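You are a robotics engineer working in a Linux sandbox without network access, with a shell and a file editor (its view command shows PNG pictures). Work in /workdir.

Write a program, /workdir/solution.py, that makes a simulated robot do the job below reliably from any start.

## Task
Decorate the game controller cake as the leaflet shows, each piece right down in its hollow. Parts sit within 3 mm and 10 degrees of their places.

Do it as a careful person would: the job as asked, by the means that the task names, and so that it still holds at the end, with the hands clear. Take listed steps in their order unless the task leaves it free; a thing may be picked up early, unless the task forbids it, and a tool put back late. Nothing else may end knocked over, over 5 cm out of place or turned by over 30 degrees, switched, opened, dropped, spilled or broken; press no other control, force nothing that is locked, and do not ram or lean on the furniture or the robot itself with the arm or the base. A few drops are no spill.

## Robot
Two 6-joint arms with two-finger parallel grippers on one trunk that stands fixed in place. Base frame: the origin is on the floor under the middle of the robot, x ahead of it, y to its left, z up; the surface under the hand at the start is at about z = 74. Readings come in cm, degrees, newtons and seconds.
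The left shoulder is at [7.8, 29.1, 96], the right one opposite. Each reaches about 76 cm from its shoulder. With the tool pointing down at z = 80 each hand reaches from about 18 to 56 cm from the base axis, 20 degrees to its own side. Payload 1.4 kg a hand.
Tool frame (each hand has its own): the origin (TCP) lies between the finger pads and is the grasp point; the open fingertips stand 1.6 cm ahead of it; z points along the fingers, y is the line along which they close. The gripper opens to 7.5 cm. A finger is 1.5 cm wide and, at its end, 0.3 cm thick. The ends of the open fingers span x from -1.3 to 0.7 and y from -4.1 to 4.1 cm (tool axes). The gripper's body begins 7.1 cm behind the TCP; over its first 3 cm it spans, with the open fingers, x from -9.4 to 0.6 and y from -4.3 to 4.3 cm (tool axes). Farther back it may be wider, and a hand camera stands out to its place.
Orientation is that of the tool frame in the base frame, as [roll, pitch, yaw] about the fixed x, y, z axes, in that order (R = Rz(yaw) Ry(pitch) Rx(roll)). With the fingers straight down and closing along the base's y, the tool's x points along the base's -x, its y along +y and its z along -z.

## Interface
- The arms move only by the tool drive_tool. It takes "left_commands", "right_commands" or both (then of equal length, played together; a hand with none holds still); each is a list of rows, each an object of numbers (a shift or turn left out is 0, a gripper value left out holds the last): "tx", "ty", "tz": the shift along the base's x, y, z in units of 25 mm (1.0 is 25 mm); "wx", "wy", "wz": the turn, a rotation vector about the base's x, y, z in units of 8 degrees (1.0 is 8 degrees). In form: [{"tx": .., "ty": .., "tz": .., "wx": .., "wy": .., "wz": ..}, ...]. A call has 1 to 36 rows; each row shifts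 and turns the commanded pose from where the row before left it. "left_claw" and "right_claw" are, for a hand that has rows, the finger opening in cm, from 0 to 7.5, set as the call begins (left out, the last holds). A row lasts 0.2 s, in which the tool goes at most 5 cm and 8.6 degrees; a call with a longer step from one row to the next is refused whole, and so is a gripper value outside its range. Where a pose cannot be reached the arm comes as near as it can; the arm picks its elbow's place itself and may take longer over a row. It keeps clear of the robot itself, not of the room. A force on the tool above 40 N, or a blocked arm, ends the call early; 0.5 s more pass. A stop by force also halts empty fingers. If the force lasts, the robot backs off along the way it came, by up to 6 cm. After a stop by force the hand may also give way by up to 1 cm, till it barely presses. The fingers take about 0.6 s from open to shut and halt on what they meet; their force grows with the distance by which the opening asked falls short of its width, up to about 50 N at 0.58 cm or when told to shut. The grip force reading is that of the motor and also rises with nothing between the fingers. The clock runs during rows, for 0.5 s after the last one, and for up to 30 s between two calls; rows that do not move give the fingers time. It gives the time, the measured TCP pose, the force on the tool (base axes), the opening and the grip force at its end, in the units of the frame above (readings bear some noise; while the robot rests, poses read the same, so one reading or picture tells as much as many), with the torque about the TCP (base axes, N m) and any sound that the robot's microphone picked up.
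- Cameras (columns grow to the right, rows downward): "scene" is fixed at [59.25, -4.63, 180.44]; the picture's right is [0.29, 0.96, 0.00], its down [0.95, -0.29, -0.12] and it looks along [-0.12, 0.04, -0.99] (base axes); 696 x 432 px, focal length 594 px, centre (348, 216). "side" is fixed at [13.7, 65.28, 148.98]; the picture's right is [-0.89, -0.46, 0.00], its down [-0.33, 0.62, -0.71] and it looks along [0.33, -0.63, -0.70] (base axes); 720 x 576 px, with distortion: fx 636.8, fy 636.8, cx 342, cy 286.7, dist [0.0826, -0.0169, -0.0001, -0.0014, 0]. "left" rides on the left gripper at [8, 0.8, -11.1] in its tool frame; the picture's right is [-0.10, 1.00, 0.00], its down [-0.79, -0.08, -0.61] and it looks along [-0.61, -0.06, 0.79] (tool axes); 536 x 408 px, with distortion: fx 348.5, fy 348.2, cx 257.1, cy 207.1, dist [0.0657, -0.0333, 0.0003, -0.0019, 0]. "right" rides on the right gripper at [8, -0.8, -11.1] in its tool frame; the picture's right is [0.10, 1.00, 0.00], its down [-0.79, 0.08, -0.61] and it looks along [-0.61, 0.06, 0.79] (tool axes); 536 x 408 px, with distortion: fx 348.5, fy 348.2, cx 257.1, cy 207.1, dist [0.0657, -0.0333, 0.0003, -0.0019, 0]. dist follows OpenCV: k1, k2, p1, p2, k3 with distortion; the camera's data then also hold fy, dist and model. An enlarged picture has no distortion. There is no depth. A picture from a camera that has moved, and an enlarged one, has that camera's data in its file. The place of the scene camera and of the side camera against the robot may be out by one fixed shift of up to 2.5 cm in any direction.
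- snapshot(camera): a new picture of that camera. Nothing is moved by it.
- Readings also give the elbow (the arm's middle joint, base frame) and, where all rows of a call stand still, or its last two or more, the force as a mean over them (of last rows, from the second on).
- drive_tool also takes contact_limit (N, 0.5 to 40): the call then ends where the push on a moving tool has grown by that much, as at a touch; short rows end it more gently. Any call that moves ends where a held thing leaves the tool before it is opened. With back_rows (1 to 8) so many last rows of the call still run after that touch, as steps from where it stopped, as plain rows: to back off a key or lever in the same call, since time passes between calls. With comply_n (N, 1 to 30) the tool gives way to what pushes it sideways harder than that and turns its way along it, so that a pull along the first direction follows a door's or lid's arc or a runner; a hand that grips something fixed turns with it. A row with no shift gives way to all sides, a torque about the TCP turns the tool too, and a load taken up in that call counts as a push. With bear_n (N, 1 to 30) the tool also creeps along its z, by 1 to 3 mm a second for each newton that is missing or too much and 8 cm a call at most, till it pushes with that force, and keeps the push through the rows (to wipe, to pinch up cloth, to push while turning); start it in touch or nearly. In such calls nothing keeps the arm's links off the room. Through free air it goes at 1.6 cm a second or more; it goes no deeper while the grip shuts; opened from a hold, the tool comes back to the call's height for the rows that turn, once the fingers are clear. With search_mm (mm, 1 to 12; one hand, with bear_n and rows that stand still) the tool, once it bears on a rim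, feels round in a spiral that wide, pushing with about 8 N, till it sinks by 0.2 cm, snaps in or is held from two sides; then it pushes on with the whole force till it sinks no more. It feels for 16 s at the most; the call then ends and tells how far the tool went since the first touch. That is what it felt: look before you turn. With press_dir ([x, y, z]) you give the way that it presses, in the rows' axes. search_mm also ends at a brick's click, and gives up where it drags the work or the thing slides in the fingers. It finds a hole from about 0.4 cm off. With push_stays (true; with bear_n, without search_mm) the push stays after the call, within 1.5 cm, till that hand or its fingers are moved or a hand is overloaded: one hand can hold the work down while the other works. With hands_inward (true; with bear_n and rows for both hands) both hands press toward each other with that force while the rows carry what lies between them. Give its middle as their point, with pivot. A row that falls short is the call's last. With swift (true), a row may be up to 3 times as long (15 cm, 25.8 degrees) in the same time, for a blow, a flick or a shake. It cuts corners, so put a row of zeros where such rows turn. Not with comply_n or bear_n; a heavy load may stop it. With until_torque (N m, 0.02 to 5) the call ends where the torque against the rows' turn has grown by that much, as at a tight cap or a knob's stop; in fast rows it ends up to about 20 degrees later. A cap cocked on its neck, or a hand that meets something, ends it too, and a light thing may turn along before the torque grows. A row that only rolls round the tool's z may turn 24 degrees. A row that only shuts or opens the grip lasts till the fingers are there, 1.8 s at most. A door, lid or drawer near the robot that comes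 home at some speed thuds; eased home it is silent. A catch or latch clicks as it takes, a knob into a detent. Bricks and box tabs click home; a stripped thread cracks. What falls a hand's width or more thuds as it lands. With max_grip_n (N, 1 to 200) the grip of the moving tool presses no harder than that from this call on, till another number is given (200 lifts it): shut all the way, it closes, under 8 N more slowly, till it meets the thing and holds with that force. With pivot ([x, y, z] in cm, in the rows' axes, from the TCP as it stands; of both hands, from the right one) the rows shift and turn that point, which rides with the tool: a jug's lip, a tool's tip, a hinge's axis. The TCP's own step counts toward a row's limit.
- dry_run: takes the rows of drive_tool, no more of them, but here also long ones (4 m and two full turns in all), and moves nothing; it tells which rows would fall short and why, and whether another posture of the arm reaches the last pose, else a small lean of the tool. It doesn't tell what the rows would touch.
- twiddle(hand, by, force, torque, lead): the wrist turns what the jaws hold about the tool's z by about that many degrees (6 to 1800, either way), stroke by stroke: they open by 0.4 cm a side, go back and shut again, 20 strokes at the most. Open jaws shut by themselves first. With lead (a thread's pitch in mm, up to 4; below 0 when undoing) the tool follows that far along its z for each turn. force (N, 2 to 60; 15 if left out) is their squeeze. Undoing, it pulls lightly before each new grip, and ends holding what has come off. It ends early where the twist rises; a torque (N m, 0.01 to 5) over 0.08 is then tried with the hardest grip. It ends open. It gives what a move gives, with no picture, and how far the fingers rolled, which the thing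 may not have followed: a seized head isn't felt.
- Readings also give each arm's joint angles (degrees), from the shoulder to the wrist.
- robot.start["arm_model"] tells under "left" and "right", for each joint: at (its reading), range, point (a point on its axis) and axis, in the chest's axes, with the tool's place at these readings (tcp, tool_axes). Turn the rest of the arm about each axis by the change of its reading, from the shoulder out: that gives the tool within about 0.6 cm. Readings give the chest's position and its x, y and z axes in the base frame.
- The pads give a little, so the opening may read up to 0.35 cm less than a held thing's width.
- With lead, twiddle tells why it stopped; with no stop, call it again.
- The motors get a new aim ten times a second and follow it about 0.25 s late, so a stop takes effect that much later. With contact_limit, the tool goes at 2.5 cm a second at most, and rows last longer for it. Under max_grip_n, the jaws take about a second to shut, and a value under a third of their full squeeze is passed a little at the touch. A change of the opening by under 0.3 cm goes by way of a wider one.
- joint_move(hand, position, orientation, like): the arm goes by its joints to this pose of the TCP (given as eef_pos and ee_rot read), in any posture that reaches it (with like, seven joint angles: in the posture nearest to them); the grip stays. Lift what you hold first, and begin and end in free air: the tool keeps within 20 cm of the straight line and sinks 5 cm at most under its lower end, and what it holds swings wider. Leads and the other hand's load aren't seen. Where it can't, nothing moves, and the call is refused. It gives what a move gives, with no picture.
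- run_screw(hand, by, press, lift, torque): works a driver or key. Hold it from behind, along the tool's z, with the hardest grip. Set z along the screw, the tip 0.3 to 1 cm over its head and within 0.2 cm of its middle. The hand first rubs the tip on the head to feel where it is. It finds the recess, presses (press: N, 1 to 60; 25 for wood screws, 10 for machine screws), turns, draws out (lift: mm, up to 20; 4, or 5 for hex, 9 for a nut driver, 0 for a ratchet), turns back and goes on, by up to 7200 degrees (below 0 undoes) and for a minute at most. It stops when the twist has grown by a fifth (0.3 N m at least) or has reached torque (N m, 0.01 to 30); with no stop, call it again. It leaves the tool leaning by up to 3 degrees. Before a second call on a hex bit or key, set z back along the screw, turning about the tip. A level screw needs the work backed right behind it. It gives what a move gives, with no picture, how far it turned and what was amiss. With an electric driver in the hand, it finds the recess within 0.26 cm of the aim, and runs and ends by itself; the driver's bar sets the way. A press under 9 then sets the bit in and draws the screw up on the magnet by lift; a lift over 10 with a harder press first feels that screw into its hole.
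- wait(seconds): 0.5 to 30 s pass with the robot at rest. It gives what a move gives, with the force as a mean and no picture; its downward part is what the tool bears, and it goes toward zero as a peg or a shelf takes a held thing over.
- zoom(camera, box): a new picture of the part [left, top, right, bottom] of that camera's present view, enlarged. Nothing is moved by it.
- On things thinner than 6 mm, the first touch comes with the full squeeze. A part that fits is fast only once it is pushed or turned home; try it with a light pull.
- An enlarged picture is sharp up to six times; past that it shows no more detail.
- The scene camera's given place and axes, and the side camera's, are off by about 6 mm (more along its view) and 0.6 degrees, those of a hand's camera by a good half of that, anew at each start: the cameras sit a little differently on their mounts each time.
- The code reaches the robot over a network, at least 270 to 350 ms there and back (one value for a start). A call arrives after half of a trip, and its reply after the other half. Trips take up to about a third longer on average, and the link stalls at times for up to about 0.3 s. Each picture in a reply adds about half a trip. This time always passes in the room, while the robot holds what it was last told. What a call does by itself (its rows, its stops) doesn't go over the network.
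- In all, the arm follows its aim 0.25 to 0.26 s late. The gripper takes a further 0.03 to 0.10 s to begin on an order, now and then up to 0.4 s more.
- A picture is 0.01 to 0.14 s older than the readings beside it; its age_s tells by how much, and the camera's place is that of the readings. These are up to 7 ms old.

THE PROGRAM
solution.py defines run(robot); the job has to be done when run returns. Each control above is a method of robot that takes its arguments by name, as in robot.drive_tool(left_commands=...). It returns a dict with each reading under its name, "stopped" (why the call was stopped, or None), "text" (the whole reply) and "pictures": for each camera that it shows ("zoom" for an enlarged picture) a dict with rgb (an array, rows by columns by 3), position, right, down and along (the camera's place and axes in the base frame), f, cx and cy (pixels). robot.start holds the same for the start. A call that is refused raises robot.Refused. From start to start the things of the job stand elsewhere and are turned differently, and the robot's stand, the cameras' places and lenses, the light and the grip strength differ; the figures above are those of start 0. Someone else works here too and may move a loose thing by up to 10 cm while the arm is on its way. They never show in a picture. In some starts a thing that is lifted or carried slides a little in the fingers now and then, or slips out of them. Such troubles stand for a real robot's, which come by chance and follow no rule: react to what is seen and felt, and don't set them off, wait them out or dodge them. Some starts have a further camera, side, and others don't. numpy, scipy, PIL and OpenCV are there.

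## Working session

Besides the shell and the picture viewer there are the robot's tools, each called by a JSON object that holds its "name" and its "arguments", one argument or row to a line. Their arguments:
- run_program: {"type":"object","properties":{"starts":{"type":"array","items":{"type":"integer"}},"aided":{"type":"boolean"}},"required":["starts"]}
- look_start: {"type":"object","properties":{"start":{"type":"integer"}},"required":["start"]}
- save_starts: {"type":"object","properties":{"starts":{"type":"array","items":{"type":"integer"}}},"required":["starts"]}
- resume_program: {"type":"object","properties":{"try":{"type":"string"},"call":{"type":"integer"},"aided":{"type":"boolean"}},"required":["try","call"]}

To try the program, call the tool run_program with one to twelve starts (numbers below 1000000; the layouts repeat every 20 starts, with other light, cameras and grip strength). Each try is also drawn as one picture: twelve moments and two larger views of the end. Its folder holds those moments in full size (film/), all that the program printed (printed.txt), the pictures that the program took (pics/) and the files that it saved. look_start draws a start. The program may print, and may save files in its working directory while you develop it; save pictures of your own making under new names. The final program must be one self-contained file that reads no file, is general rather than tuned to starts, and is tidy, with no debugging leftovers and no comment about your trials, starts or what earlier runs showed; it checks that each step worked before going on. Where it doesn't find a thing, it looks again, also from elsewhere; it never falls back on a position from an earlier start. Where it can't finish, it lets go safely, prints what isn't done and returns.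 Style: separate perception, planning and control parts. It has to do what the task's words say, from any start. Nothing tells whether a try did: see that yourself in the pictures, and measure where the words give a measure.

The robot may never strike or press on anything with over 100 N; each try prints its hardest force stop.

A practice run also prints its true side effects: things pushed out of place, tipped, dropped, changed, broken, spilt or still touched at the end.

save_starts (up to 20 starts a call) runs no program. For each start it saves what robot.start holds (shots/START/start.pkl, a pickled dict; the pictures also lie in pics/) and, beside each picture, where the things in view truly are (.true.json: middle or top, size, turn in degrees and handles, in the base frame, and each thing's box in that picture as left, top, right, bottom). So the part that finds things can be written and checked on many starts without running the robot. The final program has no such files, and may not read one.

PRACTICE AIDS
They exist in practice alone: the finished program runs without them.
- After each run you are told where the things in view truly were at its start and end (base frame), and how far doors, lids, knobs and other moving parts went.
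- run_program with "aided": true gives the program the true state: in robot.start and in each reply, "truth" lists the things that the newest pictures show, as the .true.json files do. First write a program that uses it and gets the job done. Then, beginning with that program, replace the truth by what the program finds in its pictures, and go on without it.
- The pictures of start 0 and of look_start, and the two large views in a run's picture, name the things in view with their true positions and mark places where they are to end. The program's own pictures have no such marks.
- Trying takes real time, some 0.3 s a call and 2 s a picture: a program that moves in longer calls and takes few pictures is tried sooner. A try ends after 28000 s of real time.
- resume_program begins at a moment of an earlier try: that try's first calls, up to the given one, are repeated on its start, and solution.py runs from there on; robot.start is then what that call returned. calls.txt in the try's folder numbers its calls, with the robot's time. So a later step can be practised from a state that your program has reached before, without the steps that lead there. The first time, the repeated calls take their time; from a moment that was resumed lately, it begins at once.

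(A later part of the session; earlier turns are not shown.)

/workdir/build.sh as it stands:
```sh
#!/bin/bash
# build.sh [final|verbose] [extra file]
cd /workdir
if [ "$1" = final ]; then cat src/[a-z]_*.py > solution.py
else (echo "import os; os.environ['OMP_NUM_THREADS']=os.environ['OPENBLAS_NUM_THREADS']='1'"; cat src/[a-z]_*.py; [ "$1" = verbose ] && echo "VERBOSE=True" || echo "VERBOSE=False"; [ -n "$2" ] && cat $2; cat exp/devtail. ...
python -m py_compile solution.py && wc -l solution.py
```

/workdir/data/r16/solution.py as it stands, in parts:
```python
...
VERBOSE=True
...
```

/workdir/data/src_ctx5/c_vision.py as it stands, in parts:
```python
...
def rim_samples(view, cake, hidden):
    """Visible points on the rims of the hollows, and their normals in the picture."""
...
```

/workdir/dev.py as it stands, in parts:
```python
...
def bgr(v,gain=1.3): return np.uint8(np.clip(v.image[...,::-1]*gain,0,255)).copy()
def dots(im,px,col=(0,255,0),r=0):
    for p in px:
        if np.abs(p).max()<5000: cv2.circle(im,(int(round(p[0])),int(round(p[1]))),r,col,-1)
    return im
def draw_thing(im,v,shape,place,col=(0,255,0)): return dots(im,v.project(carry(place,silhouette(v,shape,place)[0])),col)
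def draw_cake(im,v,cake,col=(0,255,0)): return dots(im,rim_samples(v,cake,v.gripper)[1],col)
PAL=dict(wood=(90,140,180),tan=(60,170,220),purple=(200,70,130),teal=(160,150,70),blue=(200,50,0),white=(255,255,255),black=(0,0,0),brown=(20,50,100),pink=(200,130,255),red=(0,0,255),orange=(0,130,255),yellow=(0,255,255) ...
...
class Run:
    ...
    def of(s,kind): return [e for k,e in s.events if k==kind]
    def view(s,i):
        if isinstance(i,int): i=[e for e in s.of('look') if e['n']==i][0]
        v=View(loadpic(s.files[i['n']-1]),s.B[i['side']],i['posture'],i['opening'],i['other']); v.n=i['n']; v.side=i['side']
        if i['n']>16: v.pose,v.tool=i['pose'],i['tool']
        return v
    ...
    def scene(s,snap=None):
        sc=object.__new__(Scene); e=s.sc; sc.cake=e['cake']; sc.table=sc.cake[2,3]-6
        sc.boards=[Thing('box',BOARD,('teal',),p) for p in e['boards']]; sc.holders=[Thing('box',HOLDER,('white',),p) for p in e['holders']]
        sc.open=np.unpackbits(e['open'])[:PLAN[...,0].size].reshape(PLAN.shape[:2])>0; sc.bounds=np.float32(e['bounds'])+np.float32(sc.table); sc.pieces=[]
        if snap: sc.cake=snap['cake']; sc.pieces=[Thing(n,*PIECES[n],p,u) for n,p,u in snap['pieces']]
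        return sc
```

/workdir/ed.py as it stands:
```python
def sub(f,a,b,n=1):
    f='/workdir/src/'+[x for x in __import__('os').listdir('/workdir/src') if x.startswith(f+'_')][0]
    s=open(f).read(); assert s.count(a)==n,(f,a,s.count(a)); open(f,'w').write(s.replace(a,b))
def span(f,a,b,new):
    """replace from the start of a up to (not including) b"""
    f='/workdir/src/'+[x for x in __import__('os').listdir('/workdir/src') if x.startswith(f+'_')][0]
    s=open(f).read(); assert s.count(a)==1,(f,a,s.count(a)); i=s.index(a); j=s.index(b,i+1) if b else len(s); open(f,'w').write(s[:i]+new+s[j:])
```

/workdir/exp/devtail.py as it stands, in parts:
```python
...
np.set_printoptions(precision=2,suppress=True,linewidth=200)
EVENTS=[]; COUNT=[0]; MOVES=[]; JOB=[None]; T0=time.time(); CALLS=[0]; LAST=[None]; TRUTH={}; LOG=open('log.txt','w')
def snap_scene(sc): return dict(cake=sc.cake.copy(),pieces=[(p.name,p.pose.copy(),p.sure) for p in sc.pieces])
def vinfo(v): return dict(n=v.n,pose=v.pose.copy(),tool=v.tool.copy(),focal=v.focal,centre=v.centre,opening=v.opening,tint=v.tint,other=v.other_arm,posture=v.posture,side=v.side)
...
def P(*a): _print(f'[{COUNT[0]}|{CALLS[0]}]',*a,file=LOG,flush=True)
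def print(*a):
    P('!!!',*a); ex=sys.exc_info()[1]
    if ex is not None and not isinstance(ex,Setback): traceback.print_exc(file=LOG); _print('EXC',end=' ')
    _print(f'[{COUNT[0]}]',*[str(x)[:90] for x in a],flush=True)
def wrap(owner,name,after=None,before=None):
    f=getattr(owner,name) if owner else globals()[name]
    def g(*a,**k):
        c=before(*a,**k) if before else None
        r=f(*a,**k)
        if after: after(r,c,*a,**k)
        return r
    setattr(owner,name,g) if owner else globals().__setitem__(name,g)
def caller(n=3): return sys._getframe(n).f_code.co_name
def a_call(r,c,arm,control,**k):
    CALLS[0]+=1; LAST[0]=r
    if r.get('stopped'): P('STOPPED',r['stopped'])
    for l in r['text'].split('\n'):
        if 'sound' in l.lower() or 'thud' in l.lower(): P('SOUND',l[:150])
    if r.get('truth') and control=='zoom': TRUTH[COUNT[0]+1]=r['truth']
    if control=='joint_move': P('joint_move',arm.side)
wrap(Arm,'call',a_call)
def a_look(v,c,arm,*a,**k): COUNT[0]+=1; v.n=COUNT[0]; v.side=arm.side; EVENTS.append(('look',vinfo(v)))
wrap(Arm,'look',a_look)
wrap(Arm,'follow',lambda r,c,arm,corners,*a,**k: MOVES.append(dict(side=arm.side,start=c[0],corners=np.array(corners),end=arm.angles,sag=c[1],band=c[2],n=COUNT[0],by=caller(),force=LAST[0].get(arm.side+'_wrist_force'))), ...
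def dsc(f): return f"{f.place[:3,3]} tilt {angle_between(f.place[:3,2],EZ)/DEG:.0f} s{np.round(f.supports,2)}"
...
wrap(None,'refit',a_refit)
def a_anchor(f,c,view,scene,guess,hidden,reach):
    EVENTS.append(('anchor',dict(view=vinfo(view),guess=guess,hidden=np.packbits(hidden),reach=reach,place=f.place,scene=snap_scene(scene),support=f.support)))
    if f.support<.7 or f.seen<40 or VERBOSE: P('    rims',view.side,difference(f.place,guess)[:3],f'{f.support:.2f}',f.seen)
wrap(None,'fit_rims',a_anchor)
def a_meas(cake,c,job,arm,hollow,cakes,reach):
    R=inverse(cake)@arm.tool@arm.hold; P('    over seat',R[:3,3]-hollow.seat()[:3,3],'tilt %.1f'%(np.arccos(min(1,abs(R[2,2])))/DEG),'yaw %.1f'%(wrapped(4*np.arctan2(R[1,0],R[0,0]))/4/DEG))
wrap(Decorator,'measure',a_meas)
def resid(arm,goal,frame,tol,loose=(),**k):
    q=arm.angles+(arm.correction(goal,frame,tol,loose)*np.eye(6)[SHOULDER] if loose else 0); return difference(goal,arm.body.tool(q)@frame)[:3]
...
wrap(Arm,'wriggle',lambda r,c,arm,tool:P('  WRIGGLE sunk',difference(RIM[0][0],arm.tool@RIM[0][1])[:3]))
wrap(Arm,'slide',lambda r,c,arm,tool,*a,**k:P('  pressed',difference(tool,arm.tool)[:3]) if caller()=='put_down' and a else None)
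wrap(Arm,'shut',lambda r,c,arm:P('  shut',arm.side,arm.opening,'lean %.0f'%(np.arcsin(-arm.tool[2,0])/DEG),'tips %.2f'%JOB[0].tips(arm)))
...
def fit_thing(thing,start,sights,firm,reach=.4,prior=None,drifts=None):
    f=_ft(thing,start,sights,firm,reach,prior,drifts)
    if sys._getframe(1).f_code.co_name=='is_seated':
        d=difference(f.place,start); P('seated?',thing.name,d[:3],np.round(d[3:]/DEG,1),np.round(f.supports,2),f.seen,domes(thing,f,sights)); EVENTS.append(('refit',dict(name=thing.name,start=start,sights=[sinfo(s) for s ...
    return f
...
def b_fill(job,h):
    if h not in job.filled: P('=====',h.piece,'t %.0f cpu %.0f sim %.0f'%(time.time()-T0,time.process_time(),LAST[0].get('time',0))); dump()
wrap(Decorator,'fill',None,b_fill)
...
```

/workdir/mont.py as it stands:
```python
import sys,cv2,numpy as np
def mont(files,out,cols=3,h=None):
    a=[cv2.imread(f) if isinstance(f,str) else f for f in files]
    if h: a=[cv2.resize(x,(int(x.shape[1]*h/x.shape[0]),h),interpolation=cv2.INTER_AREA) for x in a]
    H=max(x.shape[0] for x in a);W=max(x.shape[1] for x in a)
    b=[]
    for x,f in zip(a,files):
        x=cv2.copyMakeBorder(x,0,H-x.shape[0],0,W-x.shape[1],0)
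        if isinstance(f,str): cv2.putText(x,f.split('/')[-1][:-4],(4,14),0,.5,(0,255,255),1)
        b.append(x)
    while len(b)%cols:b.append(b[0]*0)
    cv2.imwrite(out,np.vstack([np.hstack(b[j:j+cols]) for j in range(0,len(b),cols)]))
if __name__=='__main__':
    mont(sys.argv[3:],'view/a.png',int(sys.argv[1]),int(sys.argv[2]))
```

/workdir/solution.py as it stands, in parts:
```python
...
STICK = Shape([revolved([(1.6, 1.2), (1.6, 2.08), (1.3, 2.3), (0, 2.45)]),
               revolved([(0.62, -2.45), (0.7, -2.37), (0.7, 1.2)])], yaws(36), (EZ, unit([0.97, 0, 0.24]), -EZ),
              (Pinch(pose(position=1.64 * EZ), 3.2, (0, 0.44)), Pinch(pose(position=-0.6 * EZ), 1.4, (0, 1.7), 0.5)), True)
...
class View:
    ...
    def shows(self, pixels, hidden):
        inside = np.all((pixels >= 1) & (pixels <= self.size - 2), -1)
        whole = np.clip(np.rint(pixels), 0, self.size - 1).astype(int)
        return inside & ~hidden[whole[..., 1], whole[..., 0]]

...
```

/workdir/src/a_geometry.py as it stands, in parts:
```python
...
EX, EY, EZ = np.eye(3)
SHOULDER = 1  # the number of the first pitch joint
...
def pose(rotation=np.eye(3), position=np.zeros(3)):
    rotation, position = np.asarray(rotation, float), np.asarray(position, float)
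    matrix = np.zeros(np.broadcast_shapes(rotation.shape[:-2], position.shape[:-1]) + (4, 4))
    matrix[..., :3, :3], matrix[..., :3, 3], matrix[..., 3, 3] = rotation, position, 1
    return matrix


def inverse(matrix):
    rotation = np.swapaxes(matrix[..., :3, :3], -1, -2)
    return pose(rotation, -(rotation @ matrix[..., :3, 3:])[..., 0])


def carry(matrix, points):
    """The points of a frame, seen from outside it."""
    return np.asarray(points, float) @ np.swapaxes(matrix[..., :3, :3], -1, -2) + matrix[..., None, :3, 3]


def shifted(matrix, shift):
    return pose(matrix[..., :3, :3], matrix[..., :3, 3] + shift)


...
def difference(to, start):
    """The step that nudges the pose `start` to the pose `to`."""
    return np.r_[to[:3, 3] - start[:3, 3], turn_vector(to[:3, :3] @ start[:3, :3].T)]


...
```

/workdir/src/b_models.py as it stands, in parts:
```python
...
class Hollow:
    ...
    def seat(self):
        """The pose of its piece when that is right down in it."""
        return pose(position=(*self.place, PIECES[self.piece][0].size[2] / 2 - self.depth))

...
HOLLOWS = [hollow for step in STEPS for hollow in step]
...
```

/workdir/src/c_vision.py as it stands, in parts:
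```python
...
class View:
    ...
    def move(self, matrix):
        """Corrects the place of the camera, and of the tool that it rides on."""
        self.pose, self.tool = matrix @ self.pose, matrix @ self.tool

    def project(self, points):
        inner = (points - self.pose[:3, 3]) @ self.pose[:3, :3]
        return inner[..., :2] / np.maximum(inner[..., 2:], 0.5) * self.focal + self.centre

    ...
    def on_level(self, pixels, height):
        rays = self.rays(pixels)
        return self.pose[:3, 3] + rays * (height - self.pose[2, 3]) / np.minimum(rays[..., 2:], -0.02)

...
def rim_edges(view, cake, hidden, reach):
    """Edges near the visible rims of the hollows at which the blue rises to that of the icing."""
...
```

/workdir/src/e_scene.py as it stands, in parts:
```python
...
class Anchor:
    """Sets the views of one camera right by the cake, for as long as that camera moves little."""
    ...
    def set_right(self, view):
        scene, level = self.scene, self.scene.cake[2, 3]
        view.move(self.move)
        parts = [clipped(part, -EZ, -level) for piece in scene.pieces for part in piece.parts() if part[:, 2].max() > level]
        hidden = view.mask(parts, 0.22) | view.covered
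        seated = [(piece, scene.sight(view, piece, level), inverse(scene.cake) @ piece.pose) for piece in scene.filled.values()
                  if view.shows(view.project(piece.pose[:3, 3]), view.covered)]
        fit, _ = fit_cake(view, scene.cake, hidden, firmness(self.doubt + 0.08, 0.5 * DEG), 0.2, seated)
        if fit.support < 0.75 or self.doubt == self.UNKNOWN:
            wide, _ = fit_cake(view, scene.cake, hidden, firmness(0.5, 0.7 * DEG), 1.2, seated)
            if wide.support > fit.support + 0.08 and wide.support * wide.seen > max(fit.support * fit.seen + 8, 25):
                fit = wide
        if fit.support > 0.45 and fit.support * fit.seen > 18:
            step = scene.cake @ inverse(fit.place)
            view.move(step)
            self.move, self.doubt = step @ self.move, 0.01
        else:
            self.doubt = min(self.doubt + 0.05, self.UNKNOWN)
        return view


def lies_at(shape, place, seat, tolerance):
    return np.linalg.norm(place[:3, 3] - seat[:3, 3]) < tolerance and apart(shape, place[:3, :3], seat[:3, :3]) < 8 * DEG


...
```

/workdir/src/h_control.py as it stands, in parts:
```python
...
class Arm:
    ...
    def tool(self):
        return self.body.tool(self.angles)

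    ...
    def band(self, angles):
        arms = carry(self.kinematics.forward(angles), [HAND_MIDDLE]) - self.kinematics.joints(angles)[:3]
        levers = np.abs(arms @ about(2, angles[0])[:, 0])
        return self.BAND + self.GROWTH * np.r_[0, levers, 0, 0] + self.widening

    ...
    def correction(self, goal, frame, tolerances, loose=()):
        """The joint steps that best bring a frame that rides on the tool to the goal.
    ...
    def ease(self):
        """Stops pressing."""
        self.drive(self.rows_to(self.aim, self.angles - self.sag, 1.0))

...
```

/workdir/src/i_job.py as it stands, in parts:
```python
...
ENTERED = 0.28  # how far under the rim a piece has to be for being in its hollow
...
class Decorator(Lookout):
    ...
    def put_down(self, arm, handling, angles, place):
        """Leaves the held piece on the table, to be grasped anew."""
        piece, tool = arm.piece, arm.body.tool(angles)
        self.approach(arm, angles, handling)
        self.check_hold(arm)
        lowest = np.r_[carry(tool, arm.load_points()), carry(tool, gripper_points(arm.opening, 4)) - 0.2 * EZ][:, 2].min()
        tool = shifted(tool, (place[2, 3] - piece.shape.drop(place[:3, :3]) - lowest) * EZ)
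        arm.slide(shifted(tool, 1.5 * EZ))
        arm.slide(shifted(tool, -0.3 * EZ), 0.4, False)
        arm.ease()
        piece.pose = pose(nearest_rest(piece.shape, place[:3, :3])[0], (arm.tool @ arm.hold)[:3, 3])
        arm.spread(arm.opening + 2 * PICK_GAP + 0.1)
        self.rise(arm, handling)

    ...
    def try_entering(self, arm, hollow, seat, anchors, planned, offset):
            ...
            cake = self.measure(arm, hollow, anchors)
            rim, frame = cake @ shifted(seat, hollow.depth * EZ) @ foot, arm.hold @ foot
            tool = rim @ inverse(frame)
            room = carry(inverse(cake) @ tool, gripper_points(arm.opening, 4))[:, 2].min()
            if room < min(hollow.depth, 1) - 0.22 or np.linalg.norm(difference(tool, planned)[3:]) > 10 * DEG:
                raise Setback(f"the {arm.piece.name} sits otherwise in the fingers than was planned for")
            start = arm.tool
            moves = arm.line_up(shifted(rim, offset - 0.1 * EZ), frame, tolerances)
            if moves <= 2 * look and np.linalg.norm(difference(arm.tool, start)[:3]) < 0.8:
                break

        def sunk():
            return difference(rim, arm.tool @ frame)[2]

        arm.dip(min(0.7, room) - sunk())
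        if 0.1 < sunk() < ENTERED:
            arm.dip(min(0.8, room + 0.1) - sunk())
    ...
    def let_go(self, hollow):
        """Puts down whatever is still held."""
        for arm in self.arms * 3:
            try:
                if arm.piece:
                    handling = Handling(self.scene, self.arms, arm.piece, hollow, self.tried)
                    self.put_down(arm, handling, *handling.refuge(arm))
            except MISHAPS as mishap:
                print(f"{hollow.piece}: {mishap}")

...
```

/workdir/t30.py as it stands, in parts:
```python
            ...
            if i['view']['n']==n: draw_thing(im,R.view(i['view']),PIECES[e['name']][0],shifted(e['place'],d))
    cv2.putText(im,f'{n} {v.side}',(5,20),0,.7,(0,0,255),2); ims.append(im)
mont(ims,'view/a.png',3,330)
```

```bash
cd /workdir && python - <<'E'
from ed import *
sub('i','''            arm.ease()
            if arm.adrift and not arm.other.piece:
''','''            if arm.piece:
                arm.ease()
            if arm.adrift and not arm.other.piece:
''')
sub('i','if moves <= 2 * look and','if moves <= look and')
s=open('exp/devtail.py').read()
def r(a,b):
    global s
    assert s.count(a)==1,a; s=s.replace(a,b)
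def rs(a,b,new):
    global s
    i=s.index(a); j=s.index(b,i); s=s[:i]+new+s[j:]
r("pieces=[(p.name,p.pose.copy(),p.sure) for p in sc.pieces])","pieces=[(p.name,p.pose.copy(),p.sure) for p in sc.pieces],filled={HOLLOWS.index(h):sc.pieces.index(p) for h,p in sc.filled.items()})")
r("    CALLS[0]+=1; LAST[0]=r\n","    if control=='dry_run':\n        if 'fall short' in r['text']: P('DRY',arm.side,r['text'][:200])\n        return\n    CALLS[0]+=1; LAST[0]=r\n    if 'out of reach' in r['text']: P('SHORT',[l for l in r['text'].split('\\n') if 'out of reach' in l])\n")
r("    if control=='joint_move': P('joint_move',arm.side)\n","")
r("wrap(Arm,'call',a_call)\n","wrap(Arm,'call',a_call)\nwrap(Arm,'swing',lambda r,c,arm,corners:P('resync',arm.side,not arm.adrift) if c else None,lambda arm,corners:arm.adrift)\n")
r("sag=c[1],band=c[2],","sag=c[1],band=arm.band(corners[-1])-arm.widening+c[2],adrift=arm.adrift,")
r("arm.band.copy()","arm.widening.copy()")
rs("def a_anchor","def a_meas","""FC=[]
def a_fc(r,c,view,start,hidden,firm,reach,seated=()):
    if caller()=='set_right': FC.append((r[0],hidden))
wrap(None,'fit_cake',a_fc)
def a_anchor(v,c,an,view):
    EVENTS.append(('anchor',dict(raw=c[0],view=vinfo(view),move=c[1],doubt=c[2],after=an.move,hidden=np.packbits(FC[0][1]),scene=snap_scene(an.scene))))
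    cake=an.scene.cake; d=difference(an.move@cake,c[1]@cake)[:3]
    if FC[0][0].support<.7 or FC[0][0].seen<40 or an.doubt>.01 or VERBOSE: P('    rims',view.side,d,' '.join(f'{f.support:.2f}/{f.seen}' for f,_ in FC),'doubt %.2f'%an.doubt)
wrap(Anchor,'set_right',a_anchor,lambda an,view:(FC.clear(),(vinfo(view),an.move.copy(),an.doubt))[1])
""")
r("def a_meas(cake,c,job,arm,hollow,cakes,reach)","def a_meas(cake,c,job,arm,hollow,anchors)")
rs("def resid","wrap(Arm,'slide'","""def resid(arm,goal,frame,tol,loose=(SHOULDER,)):
    q=arm.angles+(arm.correction(goal,frame,tol,loose)*np.eye(6)[SHOULDER] if loose else 0); return difference(goal,arm.body.tool(q)@frame)[:3]
RIM=[None]
wrap(Arm,'trim',lambda r,c,arm,tool,tol:P('    trim',c,'->',difference(tool,arm.tool)[:3]),lambda arm,tool,tol:difference(tool,arm.tool)[:3])
wrap(Arm,'line_up',lambda r,c,arm,goal,frame,tol:(P('    line_up',c,'->',resid(arm,goal,frame,tol),r),RIM.__setitem__(0,(shifted(goal,.1*EZ),frame))),resid)
wrap(Arm,'dip',lambda r,c,arm,depth:P('  dip %.2f'%depth,'sunk',difference(RIM[0][0],arm.tool@RIM[0][1])[:3],'F',LAST[0].get(arm.side+'_wrist_force')))
wrap(Decorator,'try_entering',lambda r,c,job,arm,*a:P('  ENTERED' if r else '  MISSED',difference(RIM[0][0],arm.tool@RIM[0][1])[:3]))
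""")
r("=='is_seated'","=='seated_pose'")
r("if h not in job.filled","if h not in job.scene.filled")
r("LAST[0].get('time',0)","SIM[0]")
r("    CALLS[0]+=1; LAST[0]=r\n","    CALLS[0]+=1; LAST[0]=r; SIM[0]=r.get('time',SIM[0])\n")
r("EVENTS=[];","SIM=[0]; EVENTS=[];")
open('exp/devtail.py','w').write(s)
s=open('dev.py').read()
r("sc.pieces=[]\n","sc.pieces=[]; sc.filled={}\n")
r("for n,p,u in snap['pieces']]\n","for n,p,u in snap['pieces']]; sc.filled={HOLLOWS[h]:sc.pieces[i] for h,i in snap.get('filled',{}).items()}\n")
r("def draw_cake(im,v,cake,col=(0,255,0)): return dots(im,rim_samples(v,cake,v.gripper)[1],col)","def draw_cake(im,v,cake,col=(0,255,0),hid=None,r=0): return dots(im,v.project(carry(cake,rim_edges(v,cake,v.gripper if hid is None else hid,2.5).points)),col,r)")
open('dev.py','w').write(s)
E
cat > t31.py <<'E'
from dev import *
# replay the old anchor events with the new Anchor
R=Run(sys.argv[1]); lo,hi=int(sys.argv[2]),int(sys.argv[3]); ims=[]
for e in R.of('anchor'):
    n=e['view']['n']
    if not lo<=n<=hi: continue
    sc=R.scene(e['scene']); v=R.view(e['view'])
    sc.filled={h:p for h in HOLLOWS for p in sc.pieces if p.sure and p.name==h.piece and lies_at(p.shape,p.pose,sc.cake@h.seat(),.3)}
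    hid=np.unpackbits(e['hidden'])[:v.gripper.size].reshape(v.gripper.shape)>0; v.covered=v.covered|hid
    an=Anchor(sc); t=time.time(); an.set_right(v)
    new=inverse(an.move)@sc.cake; tgt=inverse(sc.cake)[:3]@np.r_[v.on_level(v.size/2,sc.cake[2,3]),1]
    print(n,v.side,len(sc.filled),'old %.2f'%e['support'],carry(e['place'],[tgt])[0]-carry(sc.cake,[tgt])[0],'new',carry(new,[tgt])[0]-carry(sc.cake,[tgt])[0],an.doubt,'%.1fs'%(time.time()-t))
    im=bgr(v); draw_cake(im,v,sc.cake,(0,255,255),v.covered,1)
    for p in sc.filled.values(): draw_thing(im,v,p.shape,p.pose)
    cv2.putText(im,f'{n} {v.side}',(5,20),0,.7,(0,0,255),2); ims.append(im)
mont(ims[-6:],'view/a.png',3,330)
E
./build.sh dev; python t31.py runs/020_start7 138 170
```

```text
2363 solution.py
138 right 6 old 0.74 [-0.04 -0.25 -0.01] new [-0.1  -0.31 -0.  ] 0.01 0.5s
139 left 6 old 0.93 [-0.11  0.25  0.33] new [-0.1   0.02  0.19] 0.01 0.5s
143 left 7 old 0.94 [-0.01  0.04  0.05] new [-0.    0.05  0.04] 0.01 0.6s
144 right 7 old 0.90 [-0.07  0.1   0.13] new [-0.07  0.09  0.15] 0.01 0.4s
145 left 7 old 0.93 [-0.    0.05  0.05] new [0.   0.04 0.03] 0.01 0.4s
146 right 7 old 0.85 [-0.06  0.1   0.13] new [-0.06  0.09  0.16] 0.01 0.4s
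147 left 7 old 0.90 [-0.04 -0.02  0.1 ] new [-0.04 -0.02  0.09] 0.01 0.3s
148 right 7 old 0.00 [-0.06  0.1   0.13] new [-0.07  0.08  0.16] 0.01 0.3s
149 left 7 old 0.88 [-0.06 -0.05  0.13] new [-0.06 -0.04  0.11] 0.01 0.4s
150 right 7 old 0.89 [-0.05  0.03  0.16] new [-0.01  0.18  0.07] 0.01 0.3s
154 left 8 old 0.86 [-0.01  0.01  0.06] new [ 0.12 -0.13 -0.1 ] 0.01 0.4s
155 right 8 old 0.84 [0.05 0.07 0.11] new [0.05 0.08 0.09] 0.01 0.4s
156 left 8 old 0.86 [-0.12 -0.03  0.1 ] new [ 0.03 -0.2  -0.09] 0.01 0.3s
157 right 8 old 0.83 [0.02 0.05 0.13] new [0.06 0.09 0.08] 0.01 0.4s
158 left 8 old 0.85 [-0.13  0.01  0.16] new [ 0.05 -0.2  -0.07] 0.01 0.4s
159 right 8 old 0.81 [0.   0.05 0.09] new [0.02 0.08 0.05] 0.01 0.4s
160 left 8 old 0.00 [-0.13  0.01  0.16] new [-0.17 -0.24  0.04] 0.01 0.4s
161 right 8 old 0.00 [0.   0.05 0.1 ] new [0.01 0.07 0.07] 0.01 0.4s
162 left 9 old 0.00 [0. 0. 0.] new [-0.1  -0.11  0.01] 0.01 0.5s
163 right 9 old 0.00 [0. 0. 0.] new [ 0.04 -0.09  0.09] 0.01 0.6s
```

View /workdir/view/a.png

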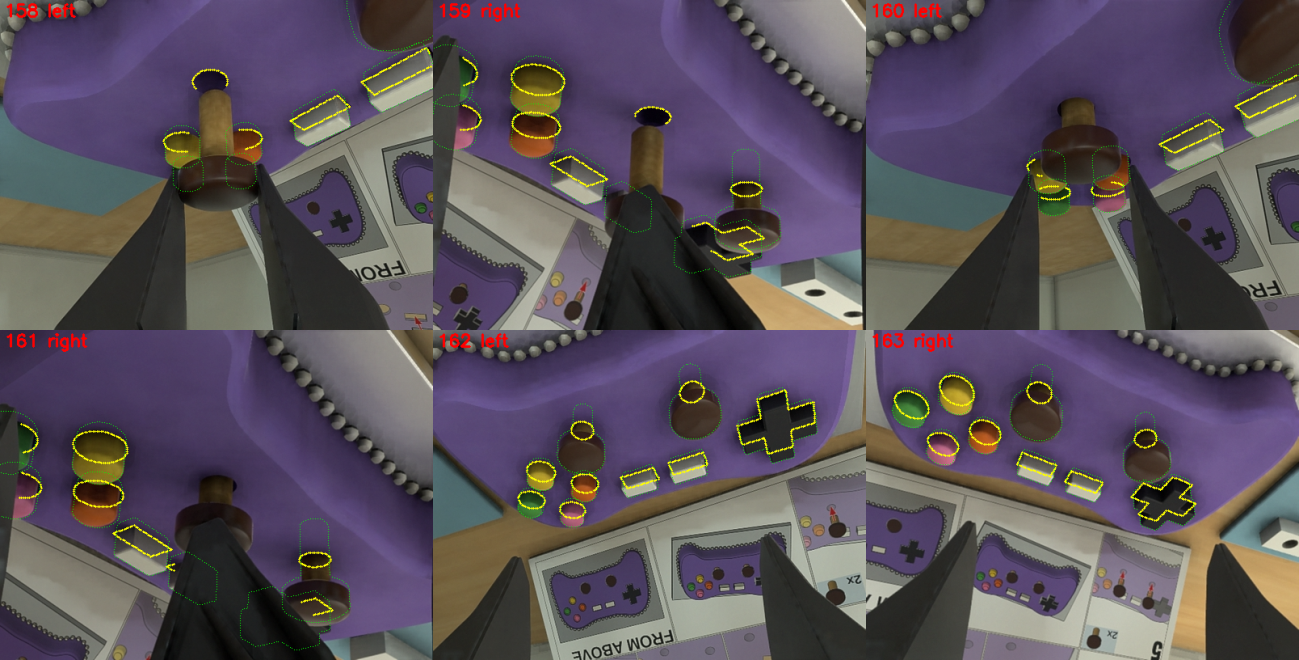

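```bash
cd /workdir && python - <<'E'
from ed import *
sub('e','''                  if view.shows(view.project(piece.pose[:3, 3]), view.covered)]
''','''                  if piece.shape is not STICK and view.shows(view.project(piece.pose[:3, 3]), view.covered)]
''')
E
./build.sh dev; python -m pyflakes solution.py 2>/dev/null | head
```

```text
2363 solution.py
```

{"name": "run_program", "arguments": {
  "starts": [1,15,19,17,13,0],
  "aided": true
}}

```text
start 1: the program ran to its end; ended at 1008 s after 525 calls; force stops 0; side effects: none; picture: runs/022_start1/film.png
truly, at the start (base frame, cm): controller cake middle [53.3, 2.0, 77.0], turned 89.0 degrees; pink sugar button middle [59.0, -33.9, 75.9], turned 126.0 degrees; green sugar button middle [54.5, -18.1, 75.9], turned -71.0 degrees; yellow sugar button middle [51.5, -23.3, 75.9], turned 65.0 degrees; orange sugar button middle [63.0, -31.4, 75.0], turned -1.0 degrees; sugar cross middle [38.5, 38.1, 75.5], turned -30.0 degrees; sugar bar middle [53.8, 41.9, 74.9], turned 57.0 degrees; chocolate thumb stick middle [52.1, 36.5, 77.4], turned 161.0 degrees; sugar bar middle [52.0, 21.7, 75.9], turned 170.0 degrees; chocolate thumb stick middle [65.3, 30.8, 76.4], turned 7.0 degrees; red sugar button middle [46.5, -30.5, 75.9], turned 90.0 degrees; stick board middle [49.7, 29.9, 75.4], turned -91.0 degrees; button board middle [51.5, -26.5, 74.5], turned -90.0 degrees
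truly, at the end (base frame, cm): controller cake middle [53.3, 2.0, 77.0], turned 89.0 degrees; pink sugar button middle [48.4, 10.8, 80.3], turned 175.0 degrees; green sugar button middle [51.0, 13.2, 80.3], turned -56.0 degrees; yellow sugar button middle [53.5, 10.7, 80.4], turned 94.0 degrees; orange sugar button middle [51.0, 8.2, 80.3], turned 28.0 degrees; sugar cross middle [50.7, -6.7, 80.3], turned -1.0 degrees; sugar bar middle [49.6, 4.1, 80.3], turned -89.0 degrees; chocolate thumb stick middle [55.6, 6.0, 80.4], turned 124.0 degrees; sugar bar middle [49.6, 0.1, 80.3], turned 90.0 degrees; chocolate thumb stick middle [55.6, -2.0, 80.4], turned -20.0 degrees; red sugar button middle [46.5, -30.5, 75.9], turned 90.0 degrees; stick board middle [49.7, 29.9, 75.4], turned -91.0 degrees; button board middle [51.5, -26.5, 74.5], turned -90.0 degrees
[151] All pieces are in place.

start 15: the program ran to its end; ended at 953 s after 472 calls; force stops 0; side effects: none; picture: runs/022_start15/film.png
truly, at the start (base frame, cm): controller cake middle [52.2, 0.2, 77.0], turned -88.0 degrees; pink sugar button middle [51.0, -32.2, 75.9], turned 156.0 degrees; green sugar button middle [48.9, -26.3, 75.9], turned 137.0 degrees; yellow sugar button middle [37.2, 6.2, 75.0], turned 179.0 degrees; orange sugar button middle [52.5, -21.4, 75.9], turned 164.0 degrees; sugar cross middle [43.7, 39.4, 74.9], turned 75.0 degrees; sugar bar middle [35.4, 21.1, 74.9], turned -15.0 degrees; chocolate thumb stick middle [36.7, 31.8, 76.4], turned -130.0 degrees; sugar bar middle [55.4, 37.6, 75.3], turned 71.0 degrees; chocolate thumb stick middle [64.0, 29.5, 75.2], turned 44.0 degrees; red sugar button middle [47.4, -30.6, 75.9], turned 87.0 degrees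; button board middle [52.6, -26.8, 74.5], turned -93.0 degrees; stick board middle [52.1, 27.9, 75.4], turned -92.0 degrees; folded blue t-shirt middle [49.2, 77.1, 77.1], turned -89.0 degrees; folded navy t-shirt middle [49.5, 77.5, 75.0], turned -91.0 degrees
truly, at the end (base frame, cm): controller cake middle [52.2, 0.2, 77.0], turned -88.0 degrees; pink sugar button middle [57.3, -8.4, 80.3], turned 179.0 degrees; green sugar button middle [54.8, -11.0, 80.3], turned -173.0 degrees; yellow sugar button middle [52.3, -8.6, 80.4], turned 122.0 degrees; orange sugar button middle [54.8, -6.1, 80.3], turned 143.0 degrees; sugar cross middle [54.3, 9.2, 80.3], turned 1.0 degrees; sugar bar middle [55.8, -1.7, 80.3], turned -87.0 degrees; chocolate thumb stick middle [49.6, 4.2, 80.4], turned -155.0 degrees; sugar bar middle [55.6, 2.4, 80.3], turned -90.0 degrees; chocolate thumb stick middle [49.9, -3.8, 80.4], turned 12.0 degrees; red sugar button middle [47.4, -30.6, 75.9], turned 87.0 degrees; stick board middle [52.1, 27.9, 75.4], turned -92.0 degrees; button board middle [52.6, -26.8, 74.5], turned -93.0 degrees
[134] All pieces are in place.

start 19: the program ran to its end; ended at 1102 s after 561 calls; force stops 0; side effects: none; picture: runs/022_start19/film.png
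truly, at the start (base frame, cm): controller cake middle [51.5, 11.5, 77.0], turned -90.0 degrees; pink sugar button middle [40.0, -10.7, 75.0], turned 13.0 degrees; green sugar button middle [56.1, -28.7, 74.9], turned 105.0 degrees; yellow sugar button middle [51.9, -15.7, 75.9], turned -161.0 degrees; orange sugar button middle [44.0, -7.4, 75.0], turned -175.0 degrees; sugar cross middle [51.9, 42.3, 75.9], turned 175.0 degrees; sugar bar middle [64.8, 41.4, 74.9], turned 11.0 degrees; chocolate thumb stick middle [35.8, 21.8, 76.4], turned 18.0 degrees; sugar bar middle [41.1, 38.3, 75.4], turned 167.0 degrees; chocolate thumb stick middle [43.3, 51.6, 76.4], turned -125.0 degrees; red sugar button middle [47.5, -21.8, 75.9], turned 94.0 degrees; stick board middle [51.9, 39.1, 75.4], turned -92.0 degrees; button board middle [52.2, -17.4, 74.5], turned -86.0 degrees
truly, at the end (base frame, cm): controller cake middle [51.5, 11.5, 77.0], turned -90.0 degrees; pink sugar button middle [56.3, 2.8, 80.3], turned 19.0 degrees; green sugar button middle [53.8, 0.2, 80.3], turned 14.0 degrees; yellow sugar button middle [51.3, 2.7, 80.4], turned -142.0 degrees; orange sugar button middle [53.8, 5.3, 80.3], turned 164.0 degrees; sugar cross middle [53.8, 20.3, 80.3], turned -180.0 degrees; sugar bar middle [55.1, 9.6, 80.3], turned -92.0 degrees; chocolate thumb stick middle [49.1, 15.5, 80.4], turned 164.0 degrees; sugar bar middle [55.0, 13.6, 80.3], turned -90.0 degrees; chocolate thumb stick middle [49.0, 7.6, 80.4], turned 178.0 degrees; red sugar button middle [47.5, -21.8, 75.9], turned 94.0 degrees; stick board middle [51.9, 39.1, 75.4], turned -92.0 degrees; button board middle [52.2, -17.4, 74.5], turned -86.0 degrees
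[123] stick: the stick is no longer where it was
[153] All pieces are in place.

start 17: the program ran to its end; ended at 1303 s after 644 calls; force stops 0; side effects: none; picture: runs/022_start17/film.png
truly, at the start (base frame, cm): controller cake middle [51.5, 6.5, 77.0], turned -90.0 degrees; pink sugar button middle [38.6, -15.8, 75.0], turned 159.0 degrees; green sugar button middle [64.7, -3.3, 75.0], turned -143.0 degrees; yellow sugar button middle [37.7, 1.0, 75.0], turned 128.0 degrees; orange sugar button middle [56.5, -35.4, 75.0], turned 104.0 degrees; sugar cross middle [43.2, 35.5, 75.9], turned 6.0 degrees; sugar bar middle [38.2, 23.4, 74.9], turned 55.0 degrees; chocolate thumb stick middle [53.8, 35.4, 77.4], turned 173.0 degrees; sugar bar middle [62.5, 37.3, 74.6], turned -120.0 degrees; chocolate thumb stick middle [51.1, 45.6, 76.4], turned 59.0 degrees; red sugar button middle [48.8, -25.1, 75.9], turned 91.0 degrees; button board middle [53.7, -21.0, 74.5], turned -89.0 degrees; stick board middle [51.3, 34.9, 75.4], turned -95.0 degrees
truly, at the end (base frame, cm): controller cake middle [51.5, 6.5, 77.0], turned -90.0 degrees; pink sugar button middle [56.3, -2.2, 80.3], turned 174.0 degrees; green sugar button middle [53.8, -4.8, 80.3], turned -172.0 degrees; yellow sugar button middle [51.4, -2.4, 80.4], turned 118.0 degrees; orange sugar button middle [53.8, 0.2, 80.3], turned 141.0 degrees; sugar cross middle [53.8, 15.3, 80.3], turned 0.0 degrees; sugar bar middle [55.0, 4.6, 80.3], turned 91.0 degrees; chocolate thumb stick middle [49.1, 2.5, 80.4], turned 140.0 degrees; sugar bar middle [55.0, 8.5, 80.3], turned -90.0 degrees; chocolate thumb stick middle [49.1, 10.5, 80.4], turned 93.0 degrees; red sugar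 button middle [48.8, -25.1, 75.9], turned 91.0 degrees; stick board middle [51.3, 34.9, 75.4], turned -95.0 degrees; button board middle [53.7, -21.0, 74.5], turned -89.0 degrees
[180] All pieces are in place.

start 13: the program ran to its end; ended at 913 s after 473 calls; force stops 0; side effects: none; picture: runs/022_start13/film.png
truly, at the start (base frame, cm): controller cake middle [42.0, -7.0, 77.0], turned 14.0 degrees; pink sugar button middle [58.0, -31.9, 75.9], turned -9.0 degrees; green sugar button middle [66.5, -38.4, 75.0], turned 77.0 degrees; yellow sugar button middle [58.0, -44.5, 75.0], turned -172.0 degrees; orange sugar button middle [41.1, -29.3, 75.0], turned 93.0 degrees; sugar cross middle [67.5, 37.5, 75.4], turned -97.0 degrees; sugar bar middle [50.8, 13.3, 74.9], turned -174.0 degrees; chocolate thumb stick middle [45.3, 11.6, 76.4], turned 115.0 degrees; sugar bar middle [41.7, 34.1, 74.9], turned -171.0 degrees; chocolate thumb stick middle [39.4, 28.5, 76.4], turned 53.0 degrees; red sugar button middle [48.0, -35.7, 75.9], turned 91.0 degrees; button board middle [52.9, -31.6, 74.5], turned -89.0 degrees; folded blue t-shirt middle [49.2, 72.1, 77.1], turned -89.0 degrees; folded navy t-shirt middle [49.5, 72.5, 75.0], turned -91.0 degrees; stick board middle [58.5, 25.9, 75.4], turned -84.0 degrees
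truly, at the end (base frame, cm): controller cake middle [42.0, -7.0, 77.0], turned 14.0 degrees; pink sugar button middle [49.4, -0.1, 80.3], turned -4.0 degrees; green sugar button middle [52.3, -2.0, 80.3], turned 122.0 degrees; yellow sugar button middle [50.5, -5.0, 80.4], turned -136.0 degrees; orange sugar button middle [47.4, -3.2, 80.3], turned 84.0 degrees; sugar cross middle [32.8, -6.9, 80.3], turned -165.0 degrees; sugar bar middle [43.0, -3.1, 80.3], turned -164.0 degrees; chocolate thumb stick middle [46.5, -8.3, 80.4], turned 93.0 degrees; sugar bar middle [39.2, -4.1, 80.3], turned -165.0 degrees; chocolate thumb stick middle [38.8, -10.4, 80.4], turned 19.0 degrees; red sugar button middle [48.0, -35.7, 75.9], turned 91.0 degrees; button board middle [52.9, -31.6, 74.5], turned -89.0 degrees; stick board middle [58.5, 25.9, 75.4], turned -84.0 degrees
[137] All pieces are in place.

start 0: the program ran to its end; ended at 992 s after 508 calls; force stops 0; side effects: none; picture: runs/022_start0/film.png
truly, at the start (base frame, cm): controller cake middle [52.2, 2.0, 77.0], turned -88.0 degrees; pink sugar button middle [48.4, -15.7, 75.0], turned -161.0 degrees; green sugar button middle [63.9, -20.9, 75.0], turned -156.0 degrees; yellow sugar button middle [58.1, -36.9, 75.0], turned 138.0 degrees; orange sugar button middle [37.9, -26.6, 75.0], turned 19.0 degrees; sugar cross middle [44.3, 38.8, 75.9], turned -108.0 degrees; sugar bar middle [38.4, 26.1, 74.9], turned 84.0 degrees; chocolate thumb stick middle [50.8, 26.9, 77.4], turned -21.0 degrees; sugar bar middle [36.5, 30.6, 74.9], turned -129.0 degrees; chocolate thumb stick middle [36.3, 15.3, 76.4], turned 73.0 degrees; red sugar button middle [46.5, -30.5, 75.9], turned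 90.0 degrees; stick board middle [52.5, 30.7, 75.4], turned -90.0 degrees; button board middle [51.5, -26.5, 74.5], turned -90.0 degrees
truly, at the end (base frame, cm): controller cake middle [52.2, 2.0, 77.0], turned -88.0 degrees; pink sugar button middle [57.3, -6.7, 80.3], turned -126.0 degrees; green sugar button middle [54.9, -9.1, 80.3], turned -143.0 degrees; yellow sugar button middle [52.4, -6.8, 80.4], turned -123.0 degrees; orange sugar button middle [54.8, -4.2, 80.3], turned 38.0 degrees; sugar cross middle [54.3, 10.9, 80.3], turned -88.0 degrees; sugar bar middle [55.9, 0.1, 80.3], turned 92.0 degrees; chocolate thumb stick middle [49.8, 5.9, 80.4], turned -41.0 degrees; sugar bar middle [55.7, 4.0, 80.3], turned -88.0 degrees; chocolate thumb stick middle [49.9, -2.0, 80.4], turned 58.0 degrees; red sugar button middle [46.5, -30.5, 75.9], turned 90.0 degrees; button board middle [51.5, -26.5, 74.5], turned -90.0 degrees; stick board middle [52.5, 30.7, 75.4], turned -90.0 degrees
[144] All pieces are in place.
```

```bash
cd /workdir; cp -r src data/src_r22; grep -c "" runs/022*/log.txt; grep -E "MISSED|SHORT|DRY|STOPPED|SOUND|NO VIEW|SEARCH|search|FOLLOW|!!!|resync.*False|LAYOVER|UNCLEAR|^.* end " runs/022*/log.txt | cut -c10-190
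```

```text
runs/022_start0/log.txt:213
runs/022_start1/log.txt:242
runs/022_start13/log.txt:201
runs/022_start15/log.txt:196
runs/022_start17/log.txt:277
runs/022_start19/log.txt:225
start0/log.txt:[72|191] dest [31.    0.   74.66] tilt 90 LAYOVER bend 71 lean 1
start0/log.txt:[144|434] !!! All pieces are in place.
start0/log.txt:[144|434] end t 2193 cpu 115
start1/log.txt:[43|107]   MISSED [-0.32  0.01 -0.51]
start1/log.txt:[51|142]   MISSED [-0.16  0.19 -0.8 ]
start1/log.txt:[112|334]   MISSED [-0.05 -0.03 -0.17]
start1/log.txt:[151|458] !!! All pieces are in place.
start1/log.txt:[151|458] end t 2283 cpu 106
start13/log.txt:[101|289] dest [ 35.75 -43.25  75.25] tilt 13 LAYOVER bend 81 lean -30
start13/log.txt:[137|403] !!! All pieces are in place.
start13/log.txt:[137|403] end t 2093 cpu 109
start15/log.txt:[26|61] locate stick [63.24 28.99 74.95] tilt 76 s[0.2  0.42 0.47] UNCLEAR el [57, 28, 41] 
start15/log.txt:[111|314] dest [30.75  7.   74.92] tilt 76 LAYOVER bend 114 lean 35
start15/log.txt:[134|396] !!! All pieces are in place.
start15/log.txt:[134|396] end t 2156 cpu 122
start17/log.txt:[38|86] SEARCH stick [49.9  47.19 76.48]
start17/log.txt:[41|92] search -> [57.77 50.24 75.31]
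start17/log.txt:[64|164] dest [30.5  -7.   74.61] tilt 90 LAYOVER bend 97 lean 30
start17/log.txt:[70|188] dest [31.5   7.5  74.99] tilt 167 LAYOVER bend 56 lean -33
start17/log.txt:[84|236]   MISSED [-0.11  0.16 -0.55]
start17/log.txt:[92|262]   MISSED [-0.08  0.11 -0.86]
start17/log.txt:[109|315]   MISSED [-0.13  0.09 -0.51]
start17/log.txt:[111|321]   MISSED [-0.23  0.09 -0.58]
start17/log.txt:[120|347] dest [31.5   7.5  74.96] tilt 0 LAYOVER bend 117 lean 50
start17/log.txt:[166|500] dest [30.5  -7.   75.27] tilt 76 LAYOVER bend 89 lean 27
start17/log.txt:[180|550] !!! All pieces are in place.
start17/log.txt:[180|550] end t 2862 cpu 159
start19/log.txt:[36|80] locate green button [ 55.63 -29.95  74.64] tilt 180 s[0.91 0.86] UNCLEAR el [55, 32] [0.1 0.2]
start19/log.txt:[80|215] dest [ 36.   -14.    74.72] tilt 90 LAYOVER bend 95 lean 2
start19/log.txt:[95|271] dest [31.   -7.   74.84] tilt 103 LAYOVER bend 61 lean -26
start19/log.txt:[123|376] !!! stick: the stick is no longer where it was
start19/log.txt:[124|381] SEARCH stick [36.43 21.14 76.21]
start19/log.txt:[127|387] search -> [35.97 30.04 75.  ]
start19/log.txt:[130|396] dest [30.5   0.   74.99] tilt 76 LAYOVER bend 97 lean -3
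start19/log.txt:[153|473] !!! All pieces are in place.
start19/log.txt:[153|473] end t 2462 cpu 135
```

```bash
cd /workdir && grep -h -E "dip " runs/022*/log.txt | awk '{$1="";print}' | cut -c1-60 | paste - - - | column -t -s$'\t' | head -40; python mv5.py runs/022*; cat tr.py
```

```text
0 430 band,slope,sagslope [0.468] lev 0..0 mean 0 res 0.26 (own band 0.22) now 0.23 sags [-0.17 -0.06 -0.1   0.04 -0.11 -0.05 -0.07  0.12 -0.06  0.09  0.03  0.01] bands [-0.03  0.05 -0.13 -0.07  0.14  0.11  0.21 -0.1  -0.14 -0.08  0.22 -0.18]
1 629 band,slope,sagslope [0.164, 0.029, 0.007] lev 15..57 mean 37 res 0.28 (own band 0.27) now 0.31 sags [ 0.11  0.16  0.24  0.05  0.1   0.12  0.12  0.1   0.03 -0.08  0.06  0.04] bands [-0.03 -0.11  0.02 -0.01 -0.03  0.06  0.01  0.06  0.   -0.05  0.02  0.05]
2 592 band,slope,sagslope [0.532, 0.017, 0.001] lev 16..32 mean 26 res 0.40 (own band 0.39) now 0.41 sags [0.18 0.17 0.22 0.25 0.15 0.52 0.06 0.35 0.38 0.41 0.23 0.19] bands [ 0.04  0.02 -0.23  0.07 -0.07  0.07 -0.02 -0.01 -0.06  0.11  0.11 -0.04]
3 640 band,slope,sagslope [0.658, 0.071, 0.013] lev -6..8 mean 3 res 0.33 (own band 0.31) now 0.33 sags [ 0.    0.04 -0.12  0.08 -0.02 -0.17  0.21 -0.11 -0.09 -0.04  0.05  0.01] bands [-0.04 -0.13 -0.17  0.1   0.15  0.04 -0.09  0.16  0.1   0.02  0.04 -0.19]
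4 403 band,slope,sagslope [0.895] lev 0..0 mean 0 res 0.22 (own band 0.20) now 0.22 sags [ 0.04  0.07  0.03  0.    0.05  0.01  0.05  0.02  0.03 -0.06 -0.06  0.01] bands [-0.08  0.01  0.07 -0.04  0.03 -0.12 -0.01 -0.02  0.11  0.12 -0.12  0.05]
5 409 band,slope,sagslope [0.91] lev 0..0 mean 0 res 0.26 (own band 0.23) now 0.23 sags [ 0.11  0.15 -0.   -0.04 -0.02 -0.05 -0.09 -0.06  0.14 -0.17 -0.08  0.05] bands [ 0.26 -0.01 -0.2   0.05  0.11  0.17  0.06  0.01 -0.1  -0.15 -0.12 -0.08]
from dev import *
# tr.py run name : how the true pose of a thing changed from picture to picture (aided runs)
d=pickle.load(open(sys.argv[1]+'/ev.pkl','rb'))
for name in sys.argv[2:]:
    last=None
    for n,T in sorted(d['truth'].items()):
        cur=sorted((tuple(t['centre']),t.get('yaw'),t.get('tilt')) for t in T if name in t['name'])
        if cur and cur!=last: print(n,name,cur); last=curbash: column: command not found
```

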